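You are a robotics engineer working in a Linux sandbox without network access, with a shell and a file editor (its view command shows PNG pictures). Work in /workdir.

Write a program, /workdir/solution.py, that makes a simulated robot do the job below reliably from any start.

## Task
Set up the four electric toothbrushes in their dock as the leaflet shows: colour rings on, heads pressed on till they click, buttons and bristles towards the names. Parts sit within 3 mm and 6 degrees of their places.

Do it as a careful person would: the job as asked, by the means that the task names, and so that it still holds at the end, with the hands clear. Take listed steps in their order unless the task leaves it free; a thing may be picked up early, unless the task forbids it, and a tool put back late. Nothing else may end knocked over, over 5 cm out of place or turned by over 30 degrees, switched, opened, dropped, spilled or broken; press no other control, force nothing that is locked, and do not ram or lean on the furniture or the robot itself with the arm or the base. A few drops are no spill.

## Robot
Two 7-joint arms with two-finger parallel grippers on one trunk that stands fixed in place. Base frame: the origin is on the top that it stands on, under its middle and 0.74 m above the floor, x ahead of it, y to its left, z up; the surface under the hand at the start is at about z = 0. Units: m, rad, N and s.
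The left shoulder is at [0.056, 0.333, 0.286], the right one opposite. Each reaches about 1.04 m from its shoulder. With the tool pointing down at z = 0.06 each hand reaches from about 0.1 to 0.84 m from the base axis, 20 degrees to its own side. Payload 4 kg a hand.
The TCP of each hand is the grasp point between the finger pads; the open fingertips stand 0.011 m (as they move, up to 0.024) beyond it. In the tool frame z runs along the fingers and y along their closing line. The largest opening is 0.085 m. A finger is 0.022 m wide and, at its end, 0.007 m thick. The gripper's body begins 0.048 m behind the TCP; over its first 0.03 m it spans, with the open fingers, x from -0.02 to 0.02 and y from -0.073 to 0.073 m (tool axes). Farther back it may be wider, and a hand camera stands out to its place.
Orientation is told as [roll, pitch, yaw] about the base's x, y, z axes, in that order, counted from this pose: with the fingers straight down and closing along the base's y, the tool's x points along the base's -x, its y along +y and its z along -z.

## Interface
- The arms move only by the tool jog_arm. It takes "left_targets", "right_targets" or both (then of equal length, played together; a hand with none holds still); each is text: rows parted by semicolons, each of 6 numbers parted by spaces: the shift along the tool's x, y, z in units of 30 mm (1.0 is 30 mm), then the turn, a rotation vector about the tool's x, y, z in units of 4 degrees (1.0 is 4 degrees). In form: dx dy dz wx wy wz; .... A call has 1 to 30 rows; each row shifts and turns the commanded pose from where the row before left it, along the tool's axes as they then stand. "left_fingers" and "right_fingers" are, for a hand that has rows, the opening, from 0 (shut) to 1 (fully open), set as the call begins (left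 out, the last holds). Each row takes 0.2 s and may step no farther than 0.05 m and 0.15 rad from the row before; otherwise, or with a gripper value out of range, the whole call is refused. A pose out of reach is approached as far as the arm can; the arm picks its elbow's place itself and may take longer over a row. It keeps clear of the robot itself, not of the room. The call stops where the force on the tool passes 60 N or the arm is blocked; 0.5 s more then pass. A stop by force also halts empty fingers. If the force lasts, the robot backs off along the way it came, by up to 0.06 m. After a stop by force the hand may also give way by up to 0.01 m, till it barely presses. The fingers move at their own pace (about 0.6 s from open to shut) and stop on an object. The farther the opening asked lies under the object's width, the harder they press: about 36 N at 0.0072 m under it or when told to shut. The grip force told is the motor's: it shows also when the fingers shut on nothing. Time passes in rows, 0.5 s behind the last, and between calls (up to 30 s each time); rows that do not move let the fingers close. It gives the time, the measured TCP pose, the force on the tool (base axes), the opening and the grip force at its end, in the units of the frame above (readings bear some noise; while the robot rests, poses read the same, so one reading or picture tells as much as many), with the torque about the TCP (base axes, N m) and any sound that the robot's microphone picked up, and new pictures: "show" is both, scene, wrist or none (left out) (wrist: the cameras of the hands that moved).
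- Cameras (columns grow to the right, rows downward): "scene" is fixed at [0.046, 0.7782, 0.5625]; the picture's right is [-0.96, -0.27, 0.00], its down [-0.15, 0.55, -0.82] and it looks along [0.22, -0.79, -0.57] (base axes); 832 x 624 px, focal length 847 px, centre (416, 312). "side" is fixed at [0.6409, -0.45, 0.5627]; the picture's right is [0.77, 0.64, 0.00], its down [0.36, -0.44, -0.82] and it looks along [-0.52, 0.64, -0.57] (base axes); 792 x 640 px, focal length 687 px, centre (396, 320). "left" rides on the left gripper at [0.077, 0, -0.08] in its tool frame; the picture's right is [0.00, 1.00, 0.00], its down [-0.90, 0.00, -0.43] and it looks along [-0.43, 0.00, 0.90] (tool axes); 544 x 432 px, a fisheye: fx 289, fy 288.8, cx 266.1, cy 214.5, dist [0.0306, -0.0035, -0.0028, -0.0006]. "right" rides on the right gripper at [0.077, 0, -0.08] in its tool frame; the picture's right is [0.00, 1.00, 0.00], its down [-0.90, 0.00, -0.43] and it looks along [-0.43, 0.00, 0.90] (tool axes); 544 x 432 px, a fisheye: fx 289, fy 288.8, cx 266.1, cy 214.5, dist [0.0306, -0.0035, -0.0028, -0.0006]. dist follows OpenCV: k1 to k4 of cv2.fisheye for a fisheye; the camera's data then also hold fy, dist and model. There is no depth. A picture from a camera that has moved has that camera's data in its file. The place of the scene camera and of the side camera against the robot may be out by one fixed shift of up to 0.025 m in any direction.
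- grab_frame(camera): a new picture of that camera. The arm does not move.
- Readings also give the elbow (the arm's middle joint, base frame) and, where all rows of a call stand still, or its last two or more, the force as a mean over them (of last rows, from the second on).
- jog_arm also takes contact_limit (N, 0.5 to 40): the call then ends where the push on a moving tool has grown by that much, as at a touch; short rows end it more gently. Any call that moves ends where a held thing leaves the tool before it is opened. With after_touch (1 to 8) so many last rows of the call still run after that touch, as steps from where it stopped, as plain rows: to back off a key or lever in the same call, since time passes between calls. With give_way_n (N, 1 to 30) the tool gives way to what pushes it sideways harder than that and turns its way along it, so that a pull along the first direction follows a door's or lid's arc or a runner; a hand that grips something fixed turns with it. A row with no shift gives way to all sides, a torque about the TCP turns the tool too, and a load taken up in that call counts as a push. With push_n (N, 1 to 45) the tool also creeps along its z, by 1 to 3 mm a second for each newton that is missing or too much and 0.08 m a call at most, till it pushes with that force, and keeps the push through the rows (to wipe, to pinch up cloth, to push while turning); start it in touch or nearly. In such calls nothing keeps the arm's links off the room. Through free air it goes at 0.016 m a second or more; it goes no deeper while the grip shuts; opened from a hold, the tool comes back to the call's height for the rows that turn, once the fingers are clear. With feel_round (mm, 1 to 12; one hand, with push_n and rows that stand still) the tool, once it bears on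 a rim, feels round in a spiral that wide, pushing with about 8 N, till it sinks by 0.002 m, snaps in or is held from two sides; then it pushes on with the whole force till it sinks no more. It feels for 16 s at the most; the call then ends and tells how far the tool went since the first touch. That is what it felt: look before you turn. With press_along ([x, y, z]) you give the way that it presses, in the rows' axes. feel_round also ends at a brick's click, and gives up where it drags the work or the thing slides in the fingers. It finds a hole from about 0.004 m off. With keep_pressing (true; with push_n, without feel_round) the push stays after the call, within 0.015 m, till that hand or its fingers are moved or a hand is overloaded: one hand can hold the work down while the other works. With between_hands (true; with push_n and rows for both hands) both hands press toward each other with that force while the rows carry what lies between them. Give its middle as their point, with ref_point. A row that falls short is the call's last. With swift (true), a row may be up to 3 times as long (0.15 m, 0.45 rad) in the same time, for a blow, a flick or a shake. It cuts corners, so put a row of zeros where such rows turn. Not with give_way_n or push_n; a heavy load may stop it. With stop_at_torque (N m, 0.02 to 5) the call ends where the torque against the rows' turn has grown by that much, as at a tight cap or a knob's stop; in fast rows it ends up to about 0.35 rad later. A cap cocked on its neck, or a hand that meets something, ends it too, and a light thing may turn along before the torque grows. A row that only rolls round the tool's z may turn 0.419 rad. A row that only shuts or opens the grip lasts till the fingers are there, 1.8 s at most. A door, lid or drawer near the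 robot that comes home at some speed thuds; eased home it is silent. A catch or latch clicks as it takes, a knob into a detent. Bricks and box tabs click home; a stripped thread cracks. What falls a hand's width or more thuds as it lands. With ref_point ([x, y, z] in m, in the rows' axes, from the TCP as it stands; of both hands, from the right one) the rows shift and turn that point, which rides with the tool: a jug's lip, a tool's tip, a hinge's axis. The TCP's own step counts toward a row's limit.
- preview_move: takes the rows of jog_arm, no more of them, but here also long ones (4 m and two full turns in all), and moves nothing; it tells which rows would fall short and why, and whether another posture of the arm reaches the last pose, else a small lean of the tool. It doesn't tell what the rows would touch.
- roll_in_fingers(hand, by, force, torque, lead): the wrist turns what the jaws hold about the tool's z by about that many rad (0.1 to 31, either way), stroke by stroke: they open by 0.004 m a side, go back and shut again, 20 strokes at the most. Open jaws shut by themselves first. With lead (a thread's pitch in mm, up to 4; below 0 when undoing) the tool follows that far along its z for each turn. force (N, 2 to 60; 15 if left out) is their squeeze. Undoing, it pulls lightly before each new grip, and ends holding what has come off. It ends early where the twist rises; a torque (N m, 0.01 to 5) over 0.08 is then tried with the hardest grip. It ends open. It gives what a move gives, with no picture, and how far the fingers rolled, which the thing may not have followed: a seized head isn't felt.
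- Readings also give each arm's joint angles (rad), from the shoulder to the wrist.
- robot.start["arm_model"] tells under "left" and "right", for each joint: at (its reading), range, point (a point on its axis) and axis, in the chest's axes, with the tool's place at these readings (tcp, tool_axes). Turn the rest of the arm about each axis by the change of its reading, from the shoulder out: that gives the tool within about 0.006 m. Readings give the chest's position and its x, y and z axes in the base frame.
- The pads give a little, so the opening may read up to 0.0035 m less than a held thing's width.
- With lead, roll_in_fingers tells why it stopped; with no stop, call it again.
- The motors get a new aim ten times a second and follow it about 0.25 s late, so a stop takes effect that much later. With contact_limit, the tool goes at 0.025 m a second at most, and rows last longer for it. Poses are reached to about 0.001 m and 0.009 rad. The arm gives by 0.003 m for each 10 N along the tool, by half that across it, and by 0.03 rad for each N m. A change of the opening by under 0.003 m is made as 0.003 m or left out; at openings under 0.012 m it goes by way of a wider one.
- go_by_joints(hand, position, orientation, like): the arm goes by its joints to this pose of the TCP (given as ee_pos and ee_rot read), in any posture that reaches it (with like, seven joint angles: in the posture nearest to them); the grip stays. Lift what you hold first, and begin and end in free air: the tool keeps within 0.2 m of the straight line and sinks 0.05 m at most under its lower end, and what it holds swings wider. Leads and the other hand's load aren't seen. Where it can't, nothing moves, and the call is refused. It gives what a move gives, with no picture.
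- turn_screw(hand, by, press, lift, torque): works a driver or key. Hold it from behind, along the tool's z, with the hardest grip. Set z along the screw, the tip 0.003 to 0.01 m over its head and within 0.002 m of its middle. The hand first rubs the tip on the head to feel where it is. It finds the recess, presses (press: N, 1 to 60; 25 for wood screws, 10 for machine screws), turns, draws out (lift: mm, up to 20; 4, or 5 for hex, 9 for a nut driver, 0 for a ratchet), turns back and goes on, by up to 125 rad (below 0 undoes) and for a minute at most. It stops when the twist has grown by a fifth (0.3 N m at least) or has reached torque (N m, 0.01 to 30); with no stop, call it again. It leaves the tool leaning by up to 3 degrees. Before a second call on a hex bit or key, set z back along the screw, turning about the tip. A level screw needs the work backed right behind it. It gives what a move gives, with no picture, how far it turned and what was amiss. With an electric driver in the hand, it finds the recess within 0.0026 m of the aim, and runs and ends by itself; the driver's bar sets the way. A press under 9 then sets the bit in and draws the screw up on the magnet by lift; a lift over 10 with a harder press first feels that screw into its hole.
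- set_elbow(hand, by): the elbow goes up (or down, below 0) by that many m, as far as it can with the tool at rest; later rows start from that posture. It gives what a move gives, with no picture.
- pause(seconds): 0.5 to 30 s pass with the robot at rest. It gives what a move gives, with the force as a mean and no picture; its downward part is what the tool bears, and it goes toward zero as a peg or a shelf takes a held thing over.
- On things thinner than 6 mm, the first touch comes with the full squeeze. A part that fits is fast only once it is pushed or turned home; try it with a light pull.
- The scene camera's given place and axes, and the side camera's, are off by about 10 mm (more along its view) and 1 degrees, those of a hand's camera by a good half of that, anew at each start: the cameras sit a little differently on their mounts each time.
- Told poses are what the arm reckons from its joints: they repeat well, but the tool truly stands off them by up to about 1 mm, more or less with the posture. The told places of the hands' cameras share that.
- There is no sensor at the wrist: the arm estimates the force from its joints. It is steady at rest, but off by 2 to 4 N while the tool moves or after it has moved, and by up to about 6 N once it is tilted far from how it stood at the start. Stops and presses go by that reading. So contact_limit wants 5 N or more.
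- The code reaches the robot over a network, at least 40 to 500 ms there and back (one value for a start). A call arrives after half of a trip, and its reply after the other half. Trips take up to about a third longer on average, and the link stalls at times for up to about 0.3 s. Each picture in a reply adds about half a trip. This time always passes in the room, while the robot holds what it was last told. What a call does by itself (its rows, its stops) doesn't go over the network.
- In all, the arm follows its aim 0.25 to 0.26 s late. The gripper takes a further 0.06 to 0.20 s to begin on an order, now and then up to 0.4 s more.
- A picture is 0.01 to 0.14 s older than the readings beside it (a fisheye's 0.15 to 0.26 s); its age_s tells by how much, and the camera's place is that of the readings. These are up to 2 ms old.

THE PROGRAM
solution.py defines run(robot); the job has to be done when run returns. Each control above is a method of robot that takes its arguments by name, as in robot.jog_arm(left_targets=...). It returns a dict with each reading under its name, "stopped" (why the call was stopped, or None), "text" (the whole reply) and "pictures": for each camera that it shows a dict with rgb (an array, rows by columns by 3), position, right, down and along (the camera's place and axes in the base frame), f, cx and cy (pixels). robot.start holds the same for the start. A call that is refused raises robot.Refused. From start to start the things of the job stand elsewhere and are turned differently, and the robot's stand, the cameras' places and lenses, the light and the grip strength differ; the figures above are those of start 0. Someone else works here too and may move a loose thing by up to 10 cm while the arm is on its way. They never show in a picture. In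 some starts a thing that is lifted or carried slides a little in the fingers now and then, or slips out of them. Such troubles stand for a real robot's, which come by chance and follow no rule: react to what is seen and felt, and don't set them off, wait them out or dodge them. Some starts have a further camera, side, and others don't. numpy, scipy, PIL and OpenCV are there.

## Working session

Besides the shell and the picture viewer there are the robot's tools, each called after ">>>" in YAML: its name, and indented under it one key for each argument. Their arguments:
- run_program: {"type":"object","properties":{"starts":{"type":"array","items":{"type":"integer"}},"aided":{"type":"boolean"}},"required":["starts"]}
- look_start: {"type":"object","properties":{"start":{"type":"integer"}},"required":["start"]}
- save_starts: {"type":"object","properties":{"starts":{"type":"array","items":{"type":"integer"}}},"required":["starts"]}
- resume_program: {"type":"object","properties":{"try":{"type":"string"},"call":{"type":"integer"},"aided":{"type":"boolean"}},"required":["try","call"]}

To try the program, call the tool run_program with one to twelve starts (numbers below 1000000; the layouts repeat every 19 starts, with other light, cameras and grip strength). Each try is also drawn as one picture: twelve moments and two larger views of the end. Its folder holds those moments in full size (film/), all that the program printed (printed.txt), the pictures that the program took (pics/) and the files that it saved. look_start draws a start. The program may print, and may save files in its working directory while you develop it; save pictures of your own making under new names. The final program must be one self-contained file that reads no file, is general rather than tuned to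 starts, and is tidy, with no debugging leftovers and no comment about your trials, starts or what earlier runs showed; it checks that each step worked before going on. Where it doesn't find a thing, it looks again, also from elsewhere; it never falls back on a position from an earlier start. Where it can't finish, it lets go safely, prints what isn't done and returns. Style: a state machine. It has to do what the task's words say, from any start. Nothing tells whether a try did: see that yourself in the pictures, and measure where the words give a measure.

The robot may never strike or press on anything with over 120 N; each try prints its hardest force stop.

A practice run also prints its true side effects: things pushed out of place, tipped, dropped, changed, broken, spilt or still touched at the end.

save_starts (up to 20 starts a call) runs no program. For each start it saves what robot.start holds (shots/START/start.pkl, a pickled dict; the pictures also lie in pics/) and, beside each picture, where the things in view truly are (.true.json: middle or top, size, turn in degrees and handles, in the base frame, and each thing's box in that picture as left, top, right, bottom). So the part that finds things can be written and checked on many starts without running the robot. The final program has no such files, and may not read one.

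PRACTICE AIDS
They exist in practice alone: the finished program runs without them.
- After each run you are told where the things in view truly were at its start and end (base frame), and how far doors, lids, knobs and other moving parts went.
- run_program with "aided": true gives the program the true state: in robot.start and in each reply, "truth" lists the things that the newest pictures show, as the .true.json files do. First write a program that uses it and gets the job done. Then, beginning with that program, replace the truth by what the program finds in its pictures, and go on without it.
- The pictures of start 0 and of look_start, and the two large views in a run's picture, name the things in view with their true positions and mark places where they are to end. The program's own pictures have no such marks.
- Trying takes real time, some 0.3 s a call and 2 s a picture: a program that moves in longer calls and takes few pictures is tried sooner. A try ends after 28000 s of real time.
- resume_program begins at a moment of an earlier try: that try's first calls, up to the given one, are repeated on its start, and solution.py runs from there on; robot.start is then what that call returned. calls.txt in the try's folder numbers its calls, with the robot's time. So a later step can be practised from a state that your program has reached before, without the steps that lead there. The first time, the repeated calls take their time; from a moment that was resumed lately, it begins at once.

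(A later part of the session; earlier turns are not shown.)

```bash
cd /workdir; ls; ls src dev tmp; wc -l src/*.py dev/*.py; cat src/a_head.py src/b_kin.py
```

```text
dev
pics
runs
shots
solution.py
src
start0
tmp
dev:
__pycache__
data.py
drive.py
harness.py
k.py
kin0.py
lay.py
lib0.py
vis0.py

src:
a_head.py
b_kin.py
c_hand.py
d_view.py
e_fit.py
f_find.py
g_parts.py
h_scene.py
i_job.py

tmp:
a.png
b.png
cal.py
fitdock.py
lg.py
m0.png
m1.png
m2.png
mem.pid
mem.txt
mont.py
mounts.pkl
o1.txt
o2.txt
old.py
plotlay.py
rect.py
sv.py
t1.py
t10.py
t11.py
t12.py
t13.py
t14.py
t15.py
t16.py
t17.py
t2.py
t3.py
t4.py
t5.py
t6.py
t7.py
t8.py
t9.py
x0.npy
   121 src/a_head.py
   276 src/b_kin.py
   122 src/c_hand.py
   121 src/d_view.py
   194 src/e_fit.py
   106 src/f_find.py
   200 src/g_parts.py
   333 src/h_scene.py
   389 src/i_job.py
    80 dev/data.py
    55 dev/drive.py
    19 dev/harness.py
  1862 dev/k.py
    44 dev/kin0.py
    12 dev/lay.py
    66 dev/lib0.py
    50 dev/vis0.py
  4050 total
"""Sets up four electric toothbrushes in their dock: handles, then colour rings, then heads.

Lengths are in metres, angles in radians, poses are (position, axes) in the base frame.
A part's z runs up its axis from its foot; its front (button, bristles, names) faces its -y.
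"""
import math
from enum import Enum

import cv2
import numpy as np
from scipy import ndimage
from scipy.spatial.transform import Rotation

# ---------------------------------------------------------------- the product, as on the leaflet

BRUSHES = (("black", "red"), ("white", "purple"), ("pink", "yellow"), ("green", "blue"))

DOCK_HALF = (0.1275, 0.045)
DOCK_TOP, RIM_TOP = 0.020, 0.034
SOCKETS = np.array([[(k - 1.5) * 0.06, 0.008, DOCK_TOP] for k in range(4)])
DOTS = SOCKETS + [-0.014, -0.036, 0.0]
HOLDER_HALF = (0.085, 0.025)
HOLDER_TOP = 0.012
PEGS = np.array([[(k - 1.5) * 0.04, 0.0, HOLDER_TOP] for k in range(4)])
LEAFLET_HALF, LEAFLET_DEPTH, LEAFLET_TOP = 0.21, 0.155, 0.265

SHOULDER, NECK_TOP, SHAFT_TOP = 0.140, 0.148, 0.170
PANEL_FOOT, PANEL_TOP, PANEL_ANGLE = 0.029, 0.101, 0.68
BUTTON, BUTTON_RADIUS = np.array([0.0, -0.0145, 0.088]), 0.0049
RING_HEIGHT, RING_OUTER, RING_INNER = 0.008, 0.0084, 0.0063
HEAD_LENGTH, DISC_AT, DISC_RADIUS = 0.077, 0.070, 0.007
HANDLE_PROFILE = ((0.0, 0.0135), (0.110, 0.0135), (0.126, 0.0125), (SHOULDER, 0.009))
HEAD_PROFILE = ((0.0, 0.007), (0.020, 0.0065), (0.050, 0.0036), (0.063, 0.0036))

# ---------------------------------------------------------------- geometry

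UP = np.array([0.0, 0.0, 1.0])
FRONT = np.array([0.0, -1.0, 0.0])
TOOL_DOWN = np.diag([-1.0, 1.0, -1.0])


def turn(vector):
    """Rotation matrices for rotation vectors."""
    vector = np.asarray(vector, float)
    return Rotation.from_rotvec(vector.reshape(-1, 3)).as_matrix().reshape(vector.shape[:-1] + (3, 3))


def turn_of(matrix):
    """Rotation vectors for rotation matrices."""
    return Rotation.from_matrix(matrix.reshape(-1, 3, 3)).as_rotvec().reshape(matrix.shape[:-1])


def about_y(angle):
    return turn(np.multiply.outer(angle, [0.0, 1.0, 0.0]))


def about_z(angle):
    return turn(np.multiply.outer(angle, UP))


def tool_axes(yaw, pitch):
    """The tool pointing down, its fingers swung ahead by pitch, then turned by yaw."""
    return about_z(yaw) @ about_y(-np.asarray(pitch)) @ TOOL_DOWN


def apply(matrix, vector):
    return (matrix @ np.asarray(vector)[..., None])[..., 0]


def inverse(matrix):
    return np.swapaxes(matrix, -1, -2)


def compose(pose, local):
    """A pose that is given in another pose's frame."""
    return pose[0] + apply(pose[1], local[0]), pose[1] @ local[1]


def undo(pose):
    return -apply(inverse(pose[1]), pose[0]), inverse(pose[1])


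def raised(pose, height):
    return pose[0] + height * UP, pose[1]


def length(vector):
    return np.linalg.norm(vector, axis=-1)


def unit(vector):
    return vector / (length(vector)[..., None] + 1e-12)


def wrap(angle):
    return (angle + math.pi) % (2 * math.pi) - math.pi


def yaw_of(axes):
    return math.atan2(axes[1, 0] - axes[0, 1], axes[0, 0] + axes[1, 1])


def frame_along(way):
    """Axes whose z points that way, and whose x is level."""
    level = unit(np.cross(UP, way) + [1e-7, 0, 0])
    return np.stack([level, np.cross(way, level), way], -1)


def grid(*ranges):
    """Every combination of the values, one per row."""
    return np.stack(np.meshgrid(*ranges, indexing="ij"), -1).reshape(-1, len(ranges))


def circle(count):
    angle = np.arange(count) * 2 * math.pi / count
    return np.stack([np.cos(angle), np.sin(angle), np.zeros(count)], -1)


class Trouble(Exception):
    """A step that did not work out."""


# ---------------------------------------------------------------- kinematics and clearance

FINGERTIP = 0.024
OPEN = 0.085
JOINT_MARGIN = 0.28
CRUISE, LEAST_RISE = 0.21, 0.095
CAMERA_PLACE = np.array([0.077, 0.0, -0.08])
CAMERA_AXES = about_y(-0.4442) @ about_z(math.pi / 2)


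def hand_spheres(opening):
    """The gripper as spheres (x, y, z, radius) in the tool's frame, safety margins included."""
    half = opening / 2
    finger = [(x, half + 0.004, 0.020, 0.0055) for x in (-0.007, 0.007)]
    finger += [(x, half + 0.0075, z, 0.010) for x in (-0.004, 0.004) for z in (0.010, 0.0, -0.010)]
    finger += [(x, half + y, -0.023, 0.013) for x in (-0.006, 0.006) for y in (0.010, 0.027)]
    finger += [(0.0, half + 0.029 + (0.033 - half) * s, -0.030 - 0.038 * s, 0.014) for s in (0.2, 0.6, 1.0)]
    finger += [(x, half / 2 + 0.010, -0.040, 0.014) for x in (-0.010, 0.010)]
    finger += [(0.0, 0.042, -0.080, 0.020), (0.0, 0.018, -0.067, 0.026), (0.066, 0.022, -0.148, 0.034)]
    body = [(0.0, 0.0, -z, 0.050) for z in (0.115, 0.15, 0.19, 0.23, 0.27)]
    body += [(-0.040, 0.0, -0.098, 0.034), (0.083, 0.0, -0.093, 0.029)]
    return np.array(finger + [(x, -y, z, r) for x, y, z, r in finger] + body)


def hand_boxes(opening):
    """What the hand's camera sees of the gripper, as boxes (middle, half size) in the tool's frame."""
    half = opening / 2
    tip = FINGERTIP - 0.057 + math.sqrt(0.057 ** 2 - (half - 0.005) ** 2)
    finger = [((0, half + 0.004, tip - 0.019), (0.0118, 0.0045, 0.0198)),
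              ((0, half + 0.012, tip - 0.032), (0.0118, 0.005, 0.016)),
              ((0, half + 0.021, tip - 0.064), (0.019, 0.017, 0.027)),
              ((0, 0.035, -0.097), (0.021, 0.036, 0.04))]
    return [(np.array(middle) * (1, side, 1), size) for middle, size in finger for side in (1, -1)]


def from_segment(points, start, end):
    along = end - start
    share = np.clip(((points - start) * along).sum(-1) / (along * along).sum(-1), 0, 1)
    return length(points - start - share[..., None] * along)


class Space:
    """Solid things: what an arm has to keep clear of, and what a camera cannot see through."""

    def __init__(self, *others):
        self.capsules = [capsule for other in others for capsule in other.capsules]
        self.boxes = [box for other in others for box in other.boxes]
        self.fields = [field for other in others for field in other.fields]

    def add_capsule(self, start, end, radius):
        self.capsules.append([*start, *end, radius])

    def add_box(self, middle, axes, half):
        self.boxes.append((np.asarray(middle), axes, np.asarray(half)))

    def distance(self, points):
        flat = points.reshape(-1, 3)
        parts = [self._distance(flat[i:i + 8000]) for i in range(0, len(flat), 8000)]
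        return np.concatenate(parts + [[]]).reshape(points.shape[:-1])

    def _distance(self, points):
        table = np.array(self.capsules)
        start, along, radius = table[:, :3], table[:, 3:6] - table[:, :3], table[:, 6]
        way = unit(along)
        ahead = points @ way.T - (start * way).sum(1)
        share = np.clip(ahead, 0, length(along))
        square = (points ** 2).sum(1)[:, None] - 2 * points @ start.T + (start ** 2).sum(1)
        nearest = (np.sqrt(np.abs(square - share * (2 * ahead - share))) - radius).min(1)
        for middle, axes, half in self.boxes:
            beyond = np.abs((points - middle) @ axes) - half
            nearest = np.minimum(nearest, length(np.maximum(beyond, 0)) + np.minimum(beyond.max(1), 0))
        for field in self.fields:
            nearest = np.minimum(nearest, field(points))
        return nearest

    def depth(self, eye, rays):
        """How far the eye sees along each ray."""
        depth = np.full(len(rays), np.inf)
        for *ends, radius in self.capsules:
            start, end = np.reshape(ends, (2, 3))
            way = unit(end - start)
            slant = rays @ way
            share = ((eye - start) @ way - slant * (rays @ (eye - start))) / (1.000001 - slant ** 2)
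            nearest = start + np.clip(share, 0, length(end - start))[:, None] * way - eye
            ahead = (nearest * rays).sum(1)
            inside = radius ** 2 + ahead ** 2 - (nearest ** 2).sum(1)
            depth = np.where((inside > 0) & (ahead > 0), np.minimum(depth, ahead - np.sqrt(np.abs(inside))), depth)
        for middle, axes, half in self.boxes:
            shares = (np.array([-half, half])[:, None] - (eye - middle) @ axes) / (rays @ axes + 1e-12)
            enters, leaves = shares.min(0).max(1), shares.max(0).min(1)
            depth = np.where((enters < leaves) & (leaves > 0), np.minimum(depth, enters), depth)
        return depth

    def hides(self, eye, points):
        return self.depth(eye, unit(points - eye)) < length(points - eye)

    def hand_room(self, position, axes, spheres):
        """Least clearance of the hand at each pose; the fingertips may come down to the table."""
        centres = position[..., None, :] + spheres[:, :3] @ inverse(axes)
        over_table = np.where(spheres[:, 2] > -0.015, 1.0, centres[..., 2])
        return (np.minimum(self.distance(centres), over_table) - spheres[:, 3]).min(-1)


class Chain:
    """The seven joints of one arm; every method takes many postures at once."""

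    def __init__(self, start, side):
        model = start["arm_model"][side]
        origin, chest = np.array(start["chest position"]), np.array(start["chest axes"]).T
        self.rest = np.array(model["at"])
        self.low, self.high = np.array(model["range"]).T
        self.points = np.array(model["point"]) @ chest.T + origin
        self.axes = unit(np.array(model["axis"]) @ chest.T)
        self.tcp = chest @ model["tcp"] + origin
        self.tool = turn(turn_of(chest @ np.array(model["tool_axes"]).T))
        self.cross = np.array([np.cross(np.eye(3), axis) for axis in self.axes])
        tip, self.straight_tool, points, axes = self.forward(np.zeros(7))
        self.signs = np.sign(axes[np.arange(7), [2, 1, 2, 1, 2, 1, 2]])
        self.foot = np.append(points[0, :2], 0.0)
        self.shoulder = self.foot + UP * points[1, 2]
        self.upper, self.fore, self.hand = np.diff([*points[[1, 3, 5], 2], tip[2]])

    def forward(self, joints):
        """The tool's position and axes, and the joints' points and axes."""
        change = np.asarray(joints) - self.rest
        rotation = np.broadcast_to(np.eye(3), change.shape[:-1] + (3, 3))
        shift = np.zeros(change.shape[:-1] + (3,))
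        points, axes = [], []
        for i, cross in enumerate(self.cross):
            points.append(rotation @ self.points[i] + shift)
            axes.append(rotation @ self.axes[i])
            angle = change[..., i, None, None]
            rotation = rotation @ (np.eye(3) + np.sin(angle) * cross + (1 - np.cos(angle)) * (cross @ cross))
            shift = points[-1] - rotation @ self.points[i]
        return rotation @ self.tcp + shift, rotation @ self.tool, np.stack(points, -2), np.stack(axes, -2)

    def follow(self, joints, position, axes, rounds=2):
        """The postures reached on going to nearby poses with the least joint motion, and the miss."""
        for _ in range(rounds):
            tip, tool, points, pins = self.forward(joints)
            twist = np.cross(inverse(tool), inverse(axes)).sum(-2) / 2
            miss = np.concatenate([position - tip, twist], -1)
            columns = np.concatenate([np.cross(pins, tip[..., None, :] - points), pins], -1)
            pull = np.linalg.solve(inverse(columns) @ columns + 1e-5 * np.eye(6), miss[..., None])
            joints = joints + np.clip((columns @ pull)[..., 0], -0.5, 0.5)
        return joints, length(miss)

    def slack(self, joints):
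        """Distance from the ends of the joints' ranges, past the margin."""
        return np.minimum(joints - self.low, self.high - joints).min(-1) - JOINT_MARGIN

    def postures(self, position, axes):
        """Elbow-up postures for poses, and for each the number of its pose."""
        swivels = np.radians([-75, -50, -25, 0, 25, 50, 75])
        index, swivel, flip_shoulder, flip_wrist = grid(np.arange(len(position)), swivels, [1, -1], [1, -1]).T
        index = index.astype(int)
        reach = position[index] - self.hand * axes[index, :, 2] - self.shoulder
        span, way = length(reach), unit(reach)
        cosine = np.clip((span ** 2 + self.upper ** 2 - self.fore ** 2) / (2 * span * self.upper), -1, 1)
        aside = unit(np.cross(UP, way))
        bulge = np.cos(swivel)[:, None] * np.cross(way, aside) + np.sin(swivel)[:, None] * aside
        upper = cosine[:, None] * way + np.sqrt(1 - cosine ** 2)[:, None] * bulge
        hinge = np.cross(bulge, way)
        bend = np.arccos(np.clip((unit(reach - self.upper * upper) * upper).sum(-1), -1, 1))
        frame = np.stack([np.cross(hinge, upper), hinge, upper], -1)
        wrist = inverse(frame @ about_y(bend)) @ axes[index] @ self.straight_tool.T
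        joints = np.column_stack([self._angles(frame, flip_shoulder), bend, self._angles(wrist, flip_wrist)])
        joints *= self.signs
        keep = self.slack(joints) > -0.03
        joints, miss = self.follow(joints[keep], position[index[keep]], axes[index[keep]], 3)
        good = (miss < 1e-3) & (self.slack(joints) > 0)
        return joints[good], index[keep][good]

    @staticmethod
    def _angles(matrix, flip):
        """The turns about z, y and z that make up the matrices."""
        return np.column_stack([np.arctan2(flip * matrix[:, 1, 2], flip * matrix[:, 0, 2]),
                                flip * np.arccos(np.clip(matrix[:, 2, 2], -1, 1)),
                                np.arctan2(flip * matrix[:, 2, 1], -flip * matrix[:, 2, 0])])

    def links(self, joints):
        """The arm in one posture as capsules (start, end, radius)."""
        tip, tool, points, pins = self.forward(joints)
        return [(self.foot, self.shoulder, 0.048),
                (self.shoulder - 0.012 * pins[1], self.shoulder + 0.012 * pins[1], 0.048),
                (points[1], points[3], 0.047), (points[3], points[5], 0.055),
                (points[5], tip - 0.1 * tool[:, 2], 0.05),
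                (tip - 0.14 * tool[:, 2] + 0.02 * tool[:, 0], tip - 0.05 * tool[:, 2], 0.085)]

    def arm_room(self, joints, space):
        """Least clearance of the links from the space, and of the hand from its own arm."""
        tip, tool, points, _ = self.forward(joints)
        shoulder, elbow, wrist = (points[..., i, None, :] for i in (1, 3, 5))
        centres = np.concatenate([shoulder + (elbow - shoulder) * np.linspace(0.3, 1, 5)[:, None],
                                  elbow + (wrist - elbow) * np.linspace(0.25, 1, 4)[:, None]], -2)
        radii = np.array([0.075, 0.075, 0.075, 0.075, 0.09, 0.07, 0.065, 0.065, 0.08])
        outside = (np.minimum(space.distance(centres), centres[..., 2] - 0.15) - radii).min(-1)
        hand = np.array([[0, 0, 0.0], [0, 0, -0.06], [0.05, 0, -0.12], [0, 0, -0.14], [0, 0, -0.22]])
        hand = tip[..., None, :] + hand @ inverse(tool)
        own = np.minimum(from_segment(hand, self.foot, self.shoulder), from_segment(hand, shoulder, elbow))
        return np.minimum(outside, (own - [0.095, 0.135, 0.12, 0.115, 0.115]).min(-1))

    def room(self, joints, space, spheres):
        tip, tool, _, _ = self.forward(joints)
        return np.minimum(self.arm_room(joints, space), space.hand_room(tip, tool, spheres))

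    def stations(self, position, axes, rise, space, spheres):
        """For each pose, the cost of working there and the best posture at the top of the way down to it.

        The hand comes straight down by rise. Poses that cannot be served cost infinitely much.
        """
        rise = np.broadcast_to(rise, len(position))
        costs, tops = np.full(len(position), np.inf), np.zeros((len(position), 7))
        shares = np.linspace(0, 1, int(rise.max() / 0.012) + 1)
        room = space.hand_room(position, axes, spheres)
        open_ = np.flatnonzero(room > 0)
        column = position[open_] + (shares[:, None] * rise[open_])[..., None] * UP
        room[open_] = space.hand_room(column, axes[open_], spheres).min(0)
        open_ = np.flatnonzero(room > 0)
        if not len(open_):
            return costs, tops
        joints, index = self.postures(position[open_], axes[open_])
        index = open_[index]
        slack, arm = np.full(len(index), np.inf), np.full(len(index), np.inf)
        for share in np.linspace(0, 1, math.ceil(rise.max() / 0.06) + 1):
            joints, miss = self.follow(joints, position[index] + np.outer(share * rise[index], UP), axes[index])
            slack = np.minimum(slack, self.slack(joints))
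            arm = np.minimum(arm, self.arm_room(joints, space))
            keep = (slack > 0) & (arm > 0) & (miss < 0.02)
            joints, index, slack, arm = joints[keep], index[keep], slack[keep], arm[keep]
        elbow = self.forward(joints)[2][:, 3, 2]
        cost = (2.5 * np.exp(-room[index] / 0.006) + 1.5 * np.exp(-arm / 0.025) + np.exp(-slack / 0.15)
                + 2.0 * np.maximum(0.6 - elbow, 0) + 0.25 * (np.abs(joints[:, 2]) + np.abs(joints[:, 4])))
        for i in np.argsort(-cost):
            costs[index[i]], tops[index[i]] = cost[i], joints[i]
        return costs, tops

    def route(self, start, goal, space, spheres):
        """Postures from start to goal that are joined by clear straight lines in joint space."""
        need = min(0.008, self.room(np.array([start, goal]), space, spheres).min() - 0.003)

        def clear(a, b):
            line = np.linspace(a, b, int(np.abs(b - a).max() / 0.05) + 2)
            return all(self.room(part, space, spheres).min() > need for part in (line[::5], line))

        if clear(start, goal):
            return [start, goal]
        rng = np.random.default_rng(0)
        vias = start + rng.uniform(0, 1, (1500, 1)) * (goal - start)
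        vias += rng.normal(size=vias.shape) * rng.uniform(0.1, 0.9, (len(vias), 1))
        vias = np.concatenate([vias] + [self._raised(end) for end in (start, goal)])
        vias = vias[self.slack(vias) > -0.15]
        vias = vias[self.room(vias, space, spheres) > 0.015]
        vias = vias[np.argsort(length(vias - start) + length(vias - goal))]
        from_start, to_goal = [], []
        for via in vias[:250]:
            first, second = clear(start, via), clear(via, goal)
            if first and second:
                return [start, via, goal]
            from_start += [via] * first
            to_goal += [via] * second
        for a in from_start[:15]:
            for b in to_goal[:15]:
                if clear(a, b):
                    return [start, a, b, goal]
        raise Trouble("no clear way for the arm")

    def _raised(self, joints):
        """Postures with the tool straight above where it is in the given one."""
        tip, tool, _, _ = self.forward(joints)
        found = [joints]
        for height in (0.04, 0.08, 0.12, 0.16):
            found.append(self.follow(found[-1], tip + height * UP, tool)[0])
        return np.array(found[1:])
```

```bash
cd /workdir; cat src/c_hand.py src/d_view.py src/e_fit.py
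```

```text
# ---------------------------------------------------------------- motion

class Hand:
    """One arm with its gripper and camera."""

    def __init__(self, robot, side):
        self.robot, self.side = robot, side
        self.chain = Chain(robot.start, side)
        self.inward = -1 if side == "left" else 1
        self.rest = np.array([0.3 * self.inward, -0.4, 0, 0.4, 0, 1.6, 0]) * self.chain.signs
        self.resting = False
        self.mount = np.zeros(6)
        self.table_tint = np.array([0.31, -0.29, 4.6])
        self.offsets = []
        self.note(robot.start)
        self.aim = self.pose

    def note(self, reply):
        """Takes in the readings of a reply; poses are told in the frame that the camera's place is told in."""
        read = {key[len(self.side) + 1:]: value for key, value in reply.items() if key.startswith(self.side + "_")}
        self.joints = np.array(read["joint angles"])
        self.opening = read["width"]
        self.force = np.array(read.get("mean force", read["force"]))
        self.clicked = any(line.startswith("heard") and ("snap" in line or "click" in line)
                           for line in reply.get("text", "").splitlines())
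        position = np.array(read["ee_pos"])
        axes = Rotation.from_euler("xyz", read["ee_rot"]).as_matrix() @ TOOL_DOWN
        picture = reply.get("pictures", {}).get(self.side)
        if picture is not None:
            self.view = View(picture, self)
            seen_position, seen_axes = self.view.tool
            self.offsets.append([*(seen_position - position), *turn_of(seen_axes @ axes.T)])
        offset = np.median(self.offsets[-9:], 0) if self.offsets else np.zeros(6)
        self.pose = position + offset[:3], turn(offset[3:]) @ axes

    def _rows(self, pose, step):
        start, start_axes = self.aim
        shift, spin = pose[0] - start, turn_of(start_axes.T @ pose[1])
        count = max(1, math.ceil(length(shift) / step), math.ceil(length(spin) / min(0.14, 6 * step)))
        return [[*shift @ start_axes @ turn(spin * i / count) / count / 0.03, *np.degrees(spin / count) / 4]
                for i in range(count)]

    def _targets(self, rows):
        return {self.side + "_targets": "; ".join(" ".join(f"{value:.5f}" for value in row) for row in rows)}

    def _call(self, control, **arguments):
        """Tells whether the call ended at a touch that it was to stop at; any other stop is trouble."""
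        try:
            reply = control(**arguments)
        except self.robot.Refused as refusal:
            raise Trouble(f"a move was refused: {refusal}") from None
        self.note(reply)
        stopped = reply["stopped"]
        if stopped:
            self.aim = self.pose
            if not ("contact_limit" in arguments and "asked" in stopped):
                raise Trouble(stopped)
        return bool(stopped)

    def can_reach(self, pose):
        return "fall short" not in self.robot.preview_move(**self._targets(self._rows(pose, 0.045)))["text"]

    def glide(self, pose, step=0.035, touch=None, look=False):
        """Goes straight to a pose. With touch, ends at that force and tells whether it did."""
        rows = self._rows(pose, step) + [[0] * 6] * (3 if look else 0)
        for i in range(0, len(rows), 30):
            options = {"contact_limit": touch} if touch else {}
            if look and i + 30 >= len(rows):
                options["show"] = "wrist"
            if self._call(self.robot.jog_arm, **self._targets(rows[i:i + 30]), **options):
                return True
        astray = length(self.pose[0] - pose[0]) > 0.002 or length(turn_of(self.pose[1].T @ pose[1])) > 0.02
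        self.aim = self.pose if astray else pose
        return False

    def wait(self):
        self._call(self.robot.jog_arm, **self._targets([[0] * 6] * 3))

    def look(self):
        self._call(self.robot.jog_arm, **self._targets([[0] * 6] * 2), show="wrist")

    def fingers(self, opening):
        self._call(self.robot.jog_arm, **self._targets([[0] * 6]), **{self.side + "_fingers": opening / OPEN})

    def push_home(self, floor, force):
        """Pushes straight down in small steps, up to that force or down to that height; tells whether it clicked."""
        start, unloaded = self.pose[0], self.force[2]
        clicked = self.clicked
        while not clicked and self.force[2] - unloaded < force and self.pose[0][2] > floor:
            drift = (self.pose[0] - start) * (1, 1, 0)
            goal = self.aim[0] - 0.6 * drift - 0.002 * UP, self.aim[1]
            self._call(self.robot.jog_arm, **self._targets(self._rows(goal, 0.001) + [[0] * 6] * 2))
            self.aim, clicked = goal, self.clicked
        eased = raised(self.aim, 0.0003 * max(self.force[2] - unloaded, 0))
        self._call(self.robot.jog_arm, **self._targets(self._rows(eased, 0.004)))
        self.aim = eased
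        return clicked

    def travel(self, goal, space, spheres):
        """Goes to a posture by a clear way that keeps as high over the table as its ends allow."""
        tips, tools, _, _ = self.chain.forward(np.array([self.joints, goal]))
        lowest = (tips[:, 2:] + tools[:, 2] @ spheres[:, :3].T - spheres[:, 3]).min()
        space = Space(space)
        space.add_box(np.zeros(3), np.eye(3), (2, 2, min(lowest - 0.015, CRUISE - 0.025)))
        stops = self.chain.route(self.joints, goal, space, spheres)
        self.resting = False
        for start, end in zip(stops, stops[1:]):
            for joints in self._legs(start, end):
                position, axes, _, _ = self.chain.forward(joints)
                angles = Rotation.from_matrix(axes @ TOOL_DOWN).as_euler("xyz")
                self._call(self.robot.go_by_joints, hand=self.side, position=position.tolist(),
                           orientation=angles.tolist(), like=joints.tolist())
                self.aim = self.pose
        self.resting = goal is self.rest

    def _legs(self, start, end):
        """Cuts a line in joint space into legs along which the tool goes nearly straight."""
        tips = self.chain.forward(np.linspace(start, end, 13))[0]
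        sags = min(tips[0, 2], tips[-1, 2]) - tips[:, 2].min() > 0.02
        if length(tips - np.linspace(tips[0], tips[-1], 13)).max() < 0.1 and not sags:
            return [end]
        return self._legs(start, (start + end) / 2) + self._legs((start + end) / 2, end)


# ---------------------------------------------------------------- pictures

# Each colour as its hue, the leeway in hue (both in degrees), and its ranges of saturation and lightness.
COLOURS = {
    "table": (-38, 15, 0.19, 0.65, -1.4, 1.0),
    "wood": (-72, 24, 0.11, 0.45, 0.25, 9),
    "white": (0, 999, -1, 0.19, 0.10, 9),
    "black": (0, 999, -1, 0.36, -9, -0.65),
    "pink": (20, 18, 0.16, 9, -0.6, 9),
    "green": (-138, 28, 0.22, 9, -1.0, 9),
    "red": (-10, 14, 0.48, 9, -1.4, 0.7),
    "purple": (50, 20, 0.24, 9, -1.0, 0.9),
    "yellow": (-77, 17, 0.36, 9, -0.9, 1.0),
    "blue": (120, 26, 0.16, 9, -1.0, 0.75),
    "bristle": (158, 22, 0.17, 9, -0.9, 9),
}
TABLE_TINT = np.array([0.27, -0.21, 0.0])


def ramp(value, width):
    return np.clip(0.5 + value / width, 0, 1)


class View:
    """One picture of a hand's camera, with the place that it was taken from."""

    def __init__(self, picture, hand):
        self.hand = hand
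        self.rgb = np.asarray(picture["rgb"])
        self.opening = hand.opening
        self.told_place = np.array(picture["position"], float)
        self.told_axes = turn(turn_of(np.array([picture["right"], picture["down"], picture["along"]], float).T))
        self.focal = np.array([picture["f"], picture.get("fy", picture["f"])])
        self.centre = np.array([picture["cx"], picture["cy"]])
        self.bend = np.append(np.asarray(picture["dist"], float)[::-1], 1.0)
        axes = self.told_axes @ CAMERA_AXES.T
        self.tool = self.told_place - axes @ CAMERA_PLACE, axes
        self.size = np.array(self.rgb.shape[1::-1])
        self.smooth = cv2.GaussianBlur(self.rgb.astype(np.float32), (0, 0), 0.7)
        self.gripper = Space()
        for middle, half in hand_boxes(hand.opening):
            self.gripper.add_box(self.tool[0] + axes @ middle, axes, half)
        self.lattice = grid(np.arange(0.0, self.size[1], 4), np.arange(0.0, self.size[0], 4))[:, ::-1]
        self.depth = None
        self.tones = None

    @property
    def place(self):
        return self.told_place + self.told_axes @ self.hand.mount[:3]

    @property
    def axes(self):
        return self.told_axes @ turn(self.hand.mount[3:])

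    def project(self, points):
        local = (points - self.place) @ self.axes
        aside = length(local[..., :2]) + 1e-12
        angle = np.minimum(np.arctan2(aside, local[..., 2]), 1.6)
        return self.centre + self.focal * local[..., :2] * (angle * np.polyval(self.bend, angle ** 2) / aside)[..., None]

    def rays(self, pixels):
        flat = (pixels - self.centre) / self.focal
        angle = bent = length(flat) + 1e-12
        for _ in range(5):
            angle = bent / np.polyval(self.bend, angle ** 2)
        local = np.concatenate([flat * (np.sin(angle) / bent)[..., None], np.cos(angle)[..., None]], -1)
        return local @ self.axes.T

    def shows(self, pixels, margin):
        within = (pixels > margin).all(-1) & (pixels < self.size - 1 - margin).all(-1)
        return within & (length((pixels - self.centre) / self.focal) < 1.08)

    def on_level(self, pixels, height):
        """Where the pixels' rays meet the level plane at that height."""
        rays = self.rays(pixels)
        return self.place + rays * ((height - self.place[2]) / np.minimum(rays[..., 2:], -0.02))

    @staticmethod
    def sample(image, pixels):
        """The image's values at the pixels, zero outside of it."""
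        flat = pixels.reshape(-1, 2).astype(np.float32)
        padded = np.concatenate([flat, np.zeros((1024 - len(flat) % 1024, 2), np.float32)]).reshape(-1, 1024, 2)
        values = cv2.remap(image, padded, None, cv2.INTER_LINEAR).reshape((-1,) + image.shape[2:])
        return values[:len(flat)].reshape(pixels.shape[:-1] + image.shape[2:])

    def screen(self, space):
        """Notes what stands in the camera's way, besides its own gripper."""
        depth = Space(space, self.gripper).depth(self.place, self.rays(self.lattice))
        depth = np.where(self.shows(self.lattice, -1), np.minimum(depth, 3.0), 0).astype(np.float32)
        self.depth = depth.reshape(math.ceil(self.size[1] / 4), -1)

    def _tones(self):
        """Hue, saturation and lightness, with the table as the reference for the light's tint and strength."""
        logs = np.log(self.smooth + 8)
        tint = np.dstack([logs[..., 0] - logs[..., 1], logs[..., 2] - logs[..., 1], logs.mean(-1)])
        spots = self.on_level(self.lattice, 0.0)
        values = tint[::4, ::4].reshape(-1, 3)[self.sees(spots) & (length(spots - [0.28, -0.05, 0]) < 0.45)]
        brown = values[(values[:, 0] > 0.17) & (values[:, 1] < -0.1) & (np.abs(values[:, :2].sum(1)) < 0.22)]
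        if len(brown) > 300:
            self.hand.table_tint = np.median(brown, 0)
        tint = tint - (self.hand.table_tint - TABLE_TINT).astype(np.float32)
        return tint

    def sees(self, points):
        return self.sample(self.depth, self.project(points) / 4) > length(points - self.place)

    def tints(self, points):
        if self.tones is None:
            self.tones = self._tones()
        return self.sample(self.tones, self.project(points))

    def likeness(self, points, colour):
        """How well the picture has that colour at the points, from 0 to 1."""
        hue, leeway, palest, fullest, darkest, lightest = COLOURS[colour]
        red, blue, light = np.moveaxis(self.tints(points), -1, 0)
        saturation = np.hypot(red, blue)
        off = np.abs(np.degrees(wrap(np.arctan2(blue, red) - math.radians(hue))))
        return (ramp(leeway - off, 8) * ramp(saturation - palest, 0.08) * ramp(fullest - saturation, 0.08)
                * ramp(light - darkest, 0.3) * ramp(lightest - light, 0.3))


# ---------------------------------------------------------------- fitting shapes to edges
#
# An outline is a table with one row per edge point, in the thing's own frame: the point, the direction
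# across the edge as seen from the eye, and the shade (1: darker outside, -1: brighter outside, 0: either).

def crease(eye, points, along, outward, shade):
    """The outline of an edge that is fixed on the thing."""
    across = unit(np.cross(along, points - eye))
    across *= np.sign((across * outward).sum(-1))[:, None]
    return np.column_stack([points, across, np.full(len(points), shade)])


def rim(eye, middle, radius, shade=0, count=32, facing=UP):
    """The edge round a cylinder's end, as far as the cylinder itself does not hide it."""
    spokes = circle(count) @ frame_along(facing).T
    points = middle + radius * spokes
    seen = (((eye - points) * spokes).sum(-1) > 0) | ((eye - middle) @ facing > 0)
    return crease(eye, points, np.cross(facing, spokes), spokes, shade)[seen]


def line(eye, start, end, outward, shade=0, count=20):
    return crease(eye, np.linspace(start, end, count), np.subtract(end, start), outward, shade)


def flanks(eye, profile, heights, shade=0):
    """The silhouette of a turned body whose profile is given as rows of height and radius."""
    levels, radii = np.transpose(profile)
    radius = np.interp(heights, levels, radii)
    slope = (np.interp(heights + 0.001, levels, radii) - np.interp(heights - 0.001, levels, radii)) / 0.002
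    cosine = (radius + slope * (eye[2] - heights)) / max(length(eye[:2]), 1e-6)
    seen = np.abs(cosine) < 0.97
    angle = math.atan2(eye[1], eye[0]) + np.outer([1, -1], np.arccos(cosine[seen])).ravel()
    radius, slope, heights = (np.tile(values[seen], 2) for values in (radius, slope, heights))
    across = unit(np.column_stack([np.cos(angle), np.sin(angle), -slope]))
    return np.column_stack([radius * np.cos(angle), radius * np.sin(angle), heights, across, np.full(len(angle), shade)])


class Edges:
    """The edges that one picture shows near a thing's outline."""

    def __init__(self, view, outline, pose, reach, cover):
        position, axes = pose
        table = outline((view.place - position) @ axes)
        points, across = position + table[:, :3] @ axes.T, table[:, 3:6] @ axes.T
        pixels = view.project(points)
        seen = view.shows(pixels, 4) & ~view.gripper.hides(view.place, points + 0.001 * across)
        if cover:
            seen &= ~cover.hides(view.place, points)
        points, across, pixels, shade = points[seen], across[seen], pixels[seen], table[seen, 6]
        normal = (view.project(points + 1e-4 * across) - pixels) / 1e-4
        self.view, self.points, self.pixels, self.normal = view, points, pixels, unit(normal)
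        self.gain = across * length(normal)[:, None]
        self.offset, self.found = self._search(shade, reach)

    def _search(self, shade, reach):
        steps = np.arange(-reach - 1, reach + 1.01, 0.25)
        colours = self.view.sample(self.view.smooth, self.pixels[:, None] + self.normal[:, None] * steps[:, None])
        fall = (colours[:, :-4] - colours[:, 4:]) / np.sqrt(colours[:, 2:-2].mean(-1, keepdims=True) + 30)
        strength = np.where(shade[:, None] == 0, length(fall), shade[:, None] * fall.sum(-1) / math.sqrt(3))
        left, middle, right, steps = strength[:, :-2], strength[:, 1:-1], strength[:, 2:], steps[3:-3]
        peaks = np.where((middle >= left) & (middle > right), middle, 0)
        best = (np.sqrt(np.abs(peaks)) * np.sign(peaks) * np.exp(-0.5 * (steps / reach) ** 2)).argmax(1)
        left, middle, right, peak = (values[np.arange(len(best)), best] for values in (left, middle, right, peaks))
        return steps[best] + 0.125 * (left - right) / np.minimum(left - 2 * middle + right, -1e-6), peak > 0.45

    def pose_columns(self, pivot, frame):
        """How the outline moves in the picture as the thing shifts and turns along the frame's axes."""
        return np.column_stack([self.gain @ frame, np.cross(self.points - pivot, self.gain) @ frame])


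def solve(columns, offsets, spread, gone, scale):
    """The robust least squares step, under a prior of that spread from which the estimate has gone so far."""
    step = np.zeros(len(spread))
    for width in (4 * scale, 2 * scale, scale, scale, scale):
        weight = 1 / (1 + ((offsets - columns @ step) / width) ** 2) ** 2
        information = columns.T @ (columns * weight[:, None]) + np.diag(spread ** -2.0)
        step = np.linalg.solve(information, columns.T @ (weight * offsets) - gone / spread ** 2)
    return step, information


class Fit:
    """A thing's pose, refined on the edges in some pictures.

    spread tells how far the first guess may be off: shifts and turns along the frame's axes, about the pivot.
    """

    def __init__(self, outline, pose, views, spread, reach=4.0, cover=None, frame=np.eye(3), pivot=None):
        position, axes = pose
        pivot = position if pivot is None else pivot
        gone = np.zeros(6)
        self.pose = pose
        for reach in np.geomspace(reach, 1.5, 5):
            edges = [Edges(view, outline, self.pose, reach, cover) for view in views]
            found = np.concatenate([e.found for e in edges])
            columns = np.concatenate([e.pose_columns(pivot + frame @ gone[:3], frame) for e in edges])
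            offsets = np.concatenate([e.offset for e in edges])
            step, information = solve(columns[found], offsets[found], np.array(spread), gone, 0.4 * reach)
            gone += step
            spin = turn(frame @ gone[3:])
            self.pose = pivot + frame @ gone[:3] + spin @ (position - pivot), spin @ axes
        self.agrees = found & (np.abs(offsets - columns @ step) < 0.8)
        self.count = int(self.agrees.sum())
        self.support = self.count / max(len(found), 1)
        self.doubt = np.sqrt(np.diag(np.linalg.inv(information)))
        self.edges = edges


def calibrate(views, outline, pose, cover, reach):
    """Finds how the cameras sit on the hands, and the pose of a thing on the table that their pictures show."""
    hands = list({view.hand.side: view.hand for view in views}.values())
    spread = np.concatenate([[0.02, 0.02, 0.0003, 0.001, 0.001, 0.1]] + [[0.006] * 3 + [0.012] * 3] * len(hands))
    for reach in np.geomspace(reach, 1.5, 7):
        columns, offsets = [], []
        for view in views:
            edges = Edges(view, outline, pose, reach, cover)
            mount = -edges.pose_columns(view.place, view.told_axes)
            block = [edges.pose_columns(pose[0], np.eye(3))] + [mount * (hand is view.hand) for hand in hands]
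            columns.append(np.hstack(block)[edges.found])
            offsets.append(edges.offset[edges.found])
        gone = np.concatenate([[0, 0, pose[0][2], *turn_of(pose[1] @ about_z(-yaw_of(pose[1])))[:2], 0]]
                              + [hand.mount for hand in hands])
        step, _ = solve(np.concatenate(columns) / 3, np.concatenate(offsets) / 3, spread, gone, 0.4 * reach / 3)
        pose = pose[0] + step[:3], turn(step[3:6]) @ pose[1]
        for hand, change in zip(hands, step[6:].reshape(-1, 6)):
            hand.mount = hand.mount + change
    return pose


def dock_outline(eye):
    parts = [rim(eye, dot, 0.0047, count=12) for dot in DOTS]
    for top in SOCKETS + UP * (RIM_TOP - DOCK_TOP):
        parts += [rim(eye, top, 0.0186, 1), rim(eye, top, 0.0142, -1)]
    return np.concatenate(parts)


def slab_outline(eye, half, corner, height, shade=1):
    """The silhouette of a flat block with rounded corners."""
    spokes = np.concatenate([circle(24), np.repeat(circle(4), 14, 0)]).round(9)
    slide = np.where(spokes == 0, np.append(np.zeros(24), np.tile(np.linspace(-1, 1, 14), 4))[:, None], np.sign(spokes))
    points = slide * [half[0] - corner, half[1] - corner, 0] + corner * spokes
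    points[:, 2] = np.where(((eye - points) * spokes).sum(-1) > 0, 0.3 * height, 0.9 * height)
    return crease(eye, points, np.cross(UP, spokes), spokes, shade)


def dock_body_outline(eye):
    return slab_outline(eye, DOCK_HALF, 0.027, DOCK_TOP)


def handle_outline(eye):
    return np.concatenate([flanks(eye, HANDLE_PROFILE, np.arange(0.006, 0.137, 0.004)),
                           flanks(eye, ((0, 0.002), (1, 0.002)), np.linspace(0.155, 0.167, 6)),
                           rim(eye, UP * 0.001, 0.0133, facing=-UP),
                           rim(eye, UP * SHOULDER, 0.009, count=24),
                           rim(eye, UP * NECK_TOP, 0.0046, count=12)])


def panel_outline(eye):
    """The edges of the grey panel and the button on a handle's front."""
    spokes = apply(about_z(np.linspace(-PANEL_ANGLE, PANEL_ANGLE, 8)), FRONT)
    around = np.cross(UP, spokes)
    heights = np.linspace(PANEL_FOOT + 0.004, PANEL_TOP - 0.004, 14)
    edges = [crease(eye, 0.0136 * spokes[i] + np.outer(heights, UP), UP, around[i], 0) for i in (0, -1)]
    edges += [crease(eye, 0.0136 * spokes[1:-1] + UP * z, around[1:-1], UP, 0) for z in (PANEL_FOOT, PANEL_TOP)]
    table = np.concatenate(edges + [rim(eye, BUTTON, BUTTON_RADIUS, count=10, facing=FRONT)])
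    return table[unit(table[:, :2]) @ unit(eye[:2]) > 0.4 + 0.0136 / length(eye[:2])]


def ring_outline(eye):
    return np.concatenate([rim(eye, UP * RING_HEIGHT, RING_OUTER), rim(eye, UP * RING_HEIGHT, RING_INNER, count=24),
                           rim(eye, UP * 0.0, RING_OUTER, facing=-UP),
                           flanks(eye, ((0, RING_OUTER), (1, RING_OUTER)), np.linspace(0.002, 0.006, 3))])


def head_outline(eye):
    disc = UP * DISC_AT
    return np.concatenate([flanks(eye, HEAD_PROFILE, np.arange(0.002, 0.056, 0.003)),
                           rim(eye, UP * 0.0005, 0.007, facing=-UP),
                           rim(eye, disc - 0.003 * FRONT, 0.0062, count=20, facing=-FRONT),
                           rim(eye, disc + 0.0035 * FRONT, DISC_RADIUS, count=20, facing=FRONT),
                           rim(eye, disc + 0.011 * FRONT, 0.006, count=20, facing=FRONT)])


def holder_outline(eye):
    return slab_outline(eye, HOLDER_HALF, 0.018, HOLDER_TOP)


def leaflet_outline(eye):
    """The leaflet's frame lies in the middle of its lower edge."""
    slope = np.array([0, LEAFLET_DEPTH, LEAFLET_TOP])
    corner = np.array([LEAFLET_HALF, 0, 0.002])
    sides = [line(eye, corner * (side, 1, 1), corner * (side, 1, 1) + 0.5 * slope, (side, 0, 0), 1) for side in (1, -1)]
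    return np.concatenate(sides + [line(eye, corner * (-1, 1, 1), corner, FRONT, 1, count=40)])
```

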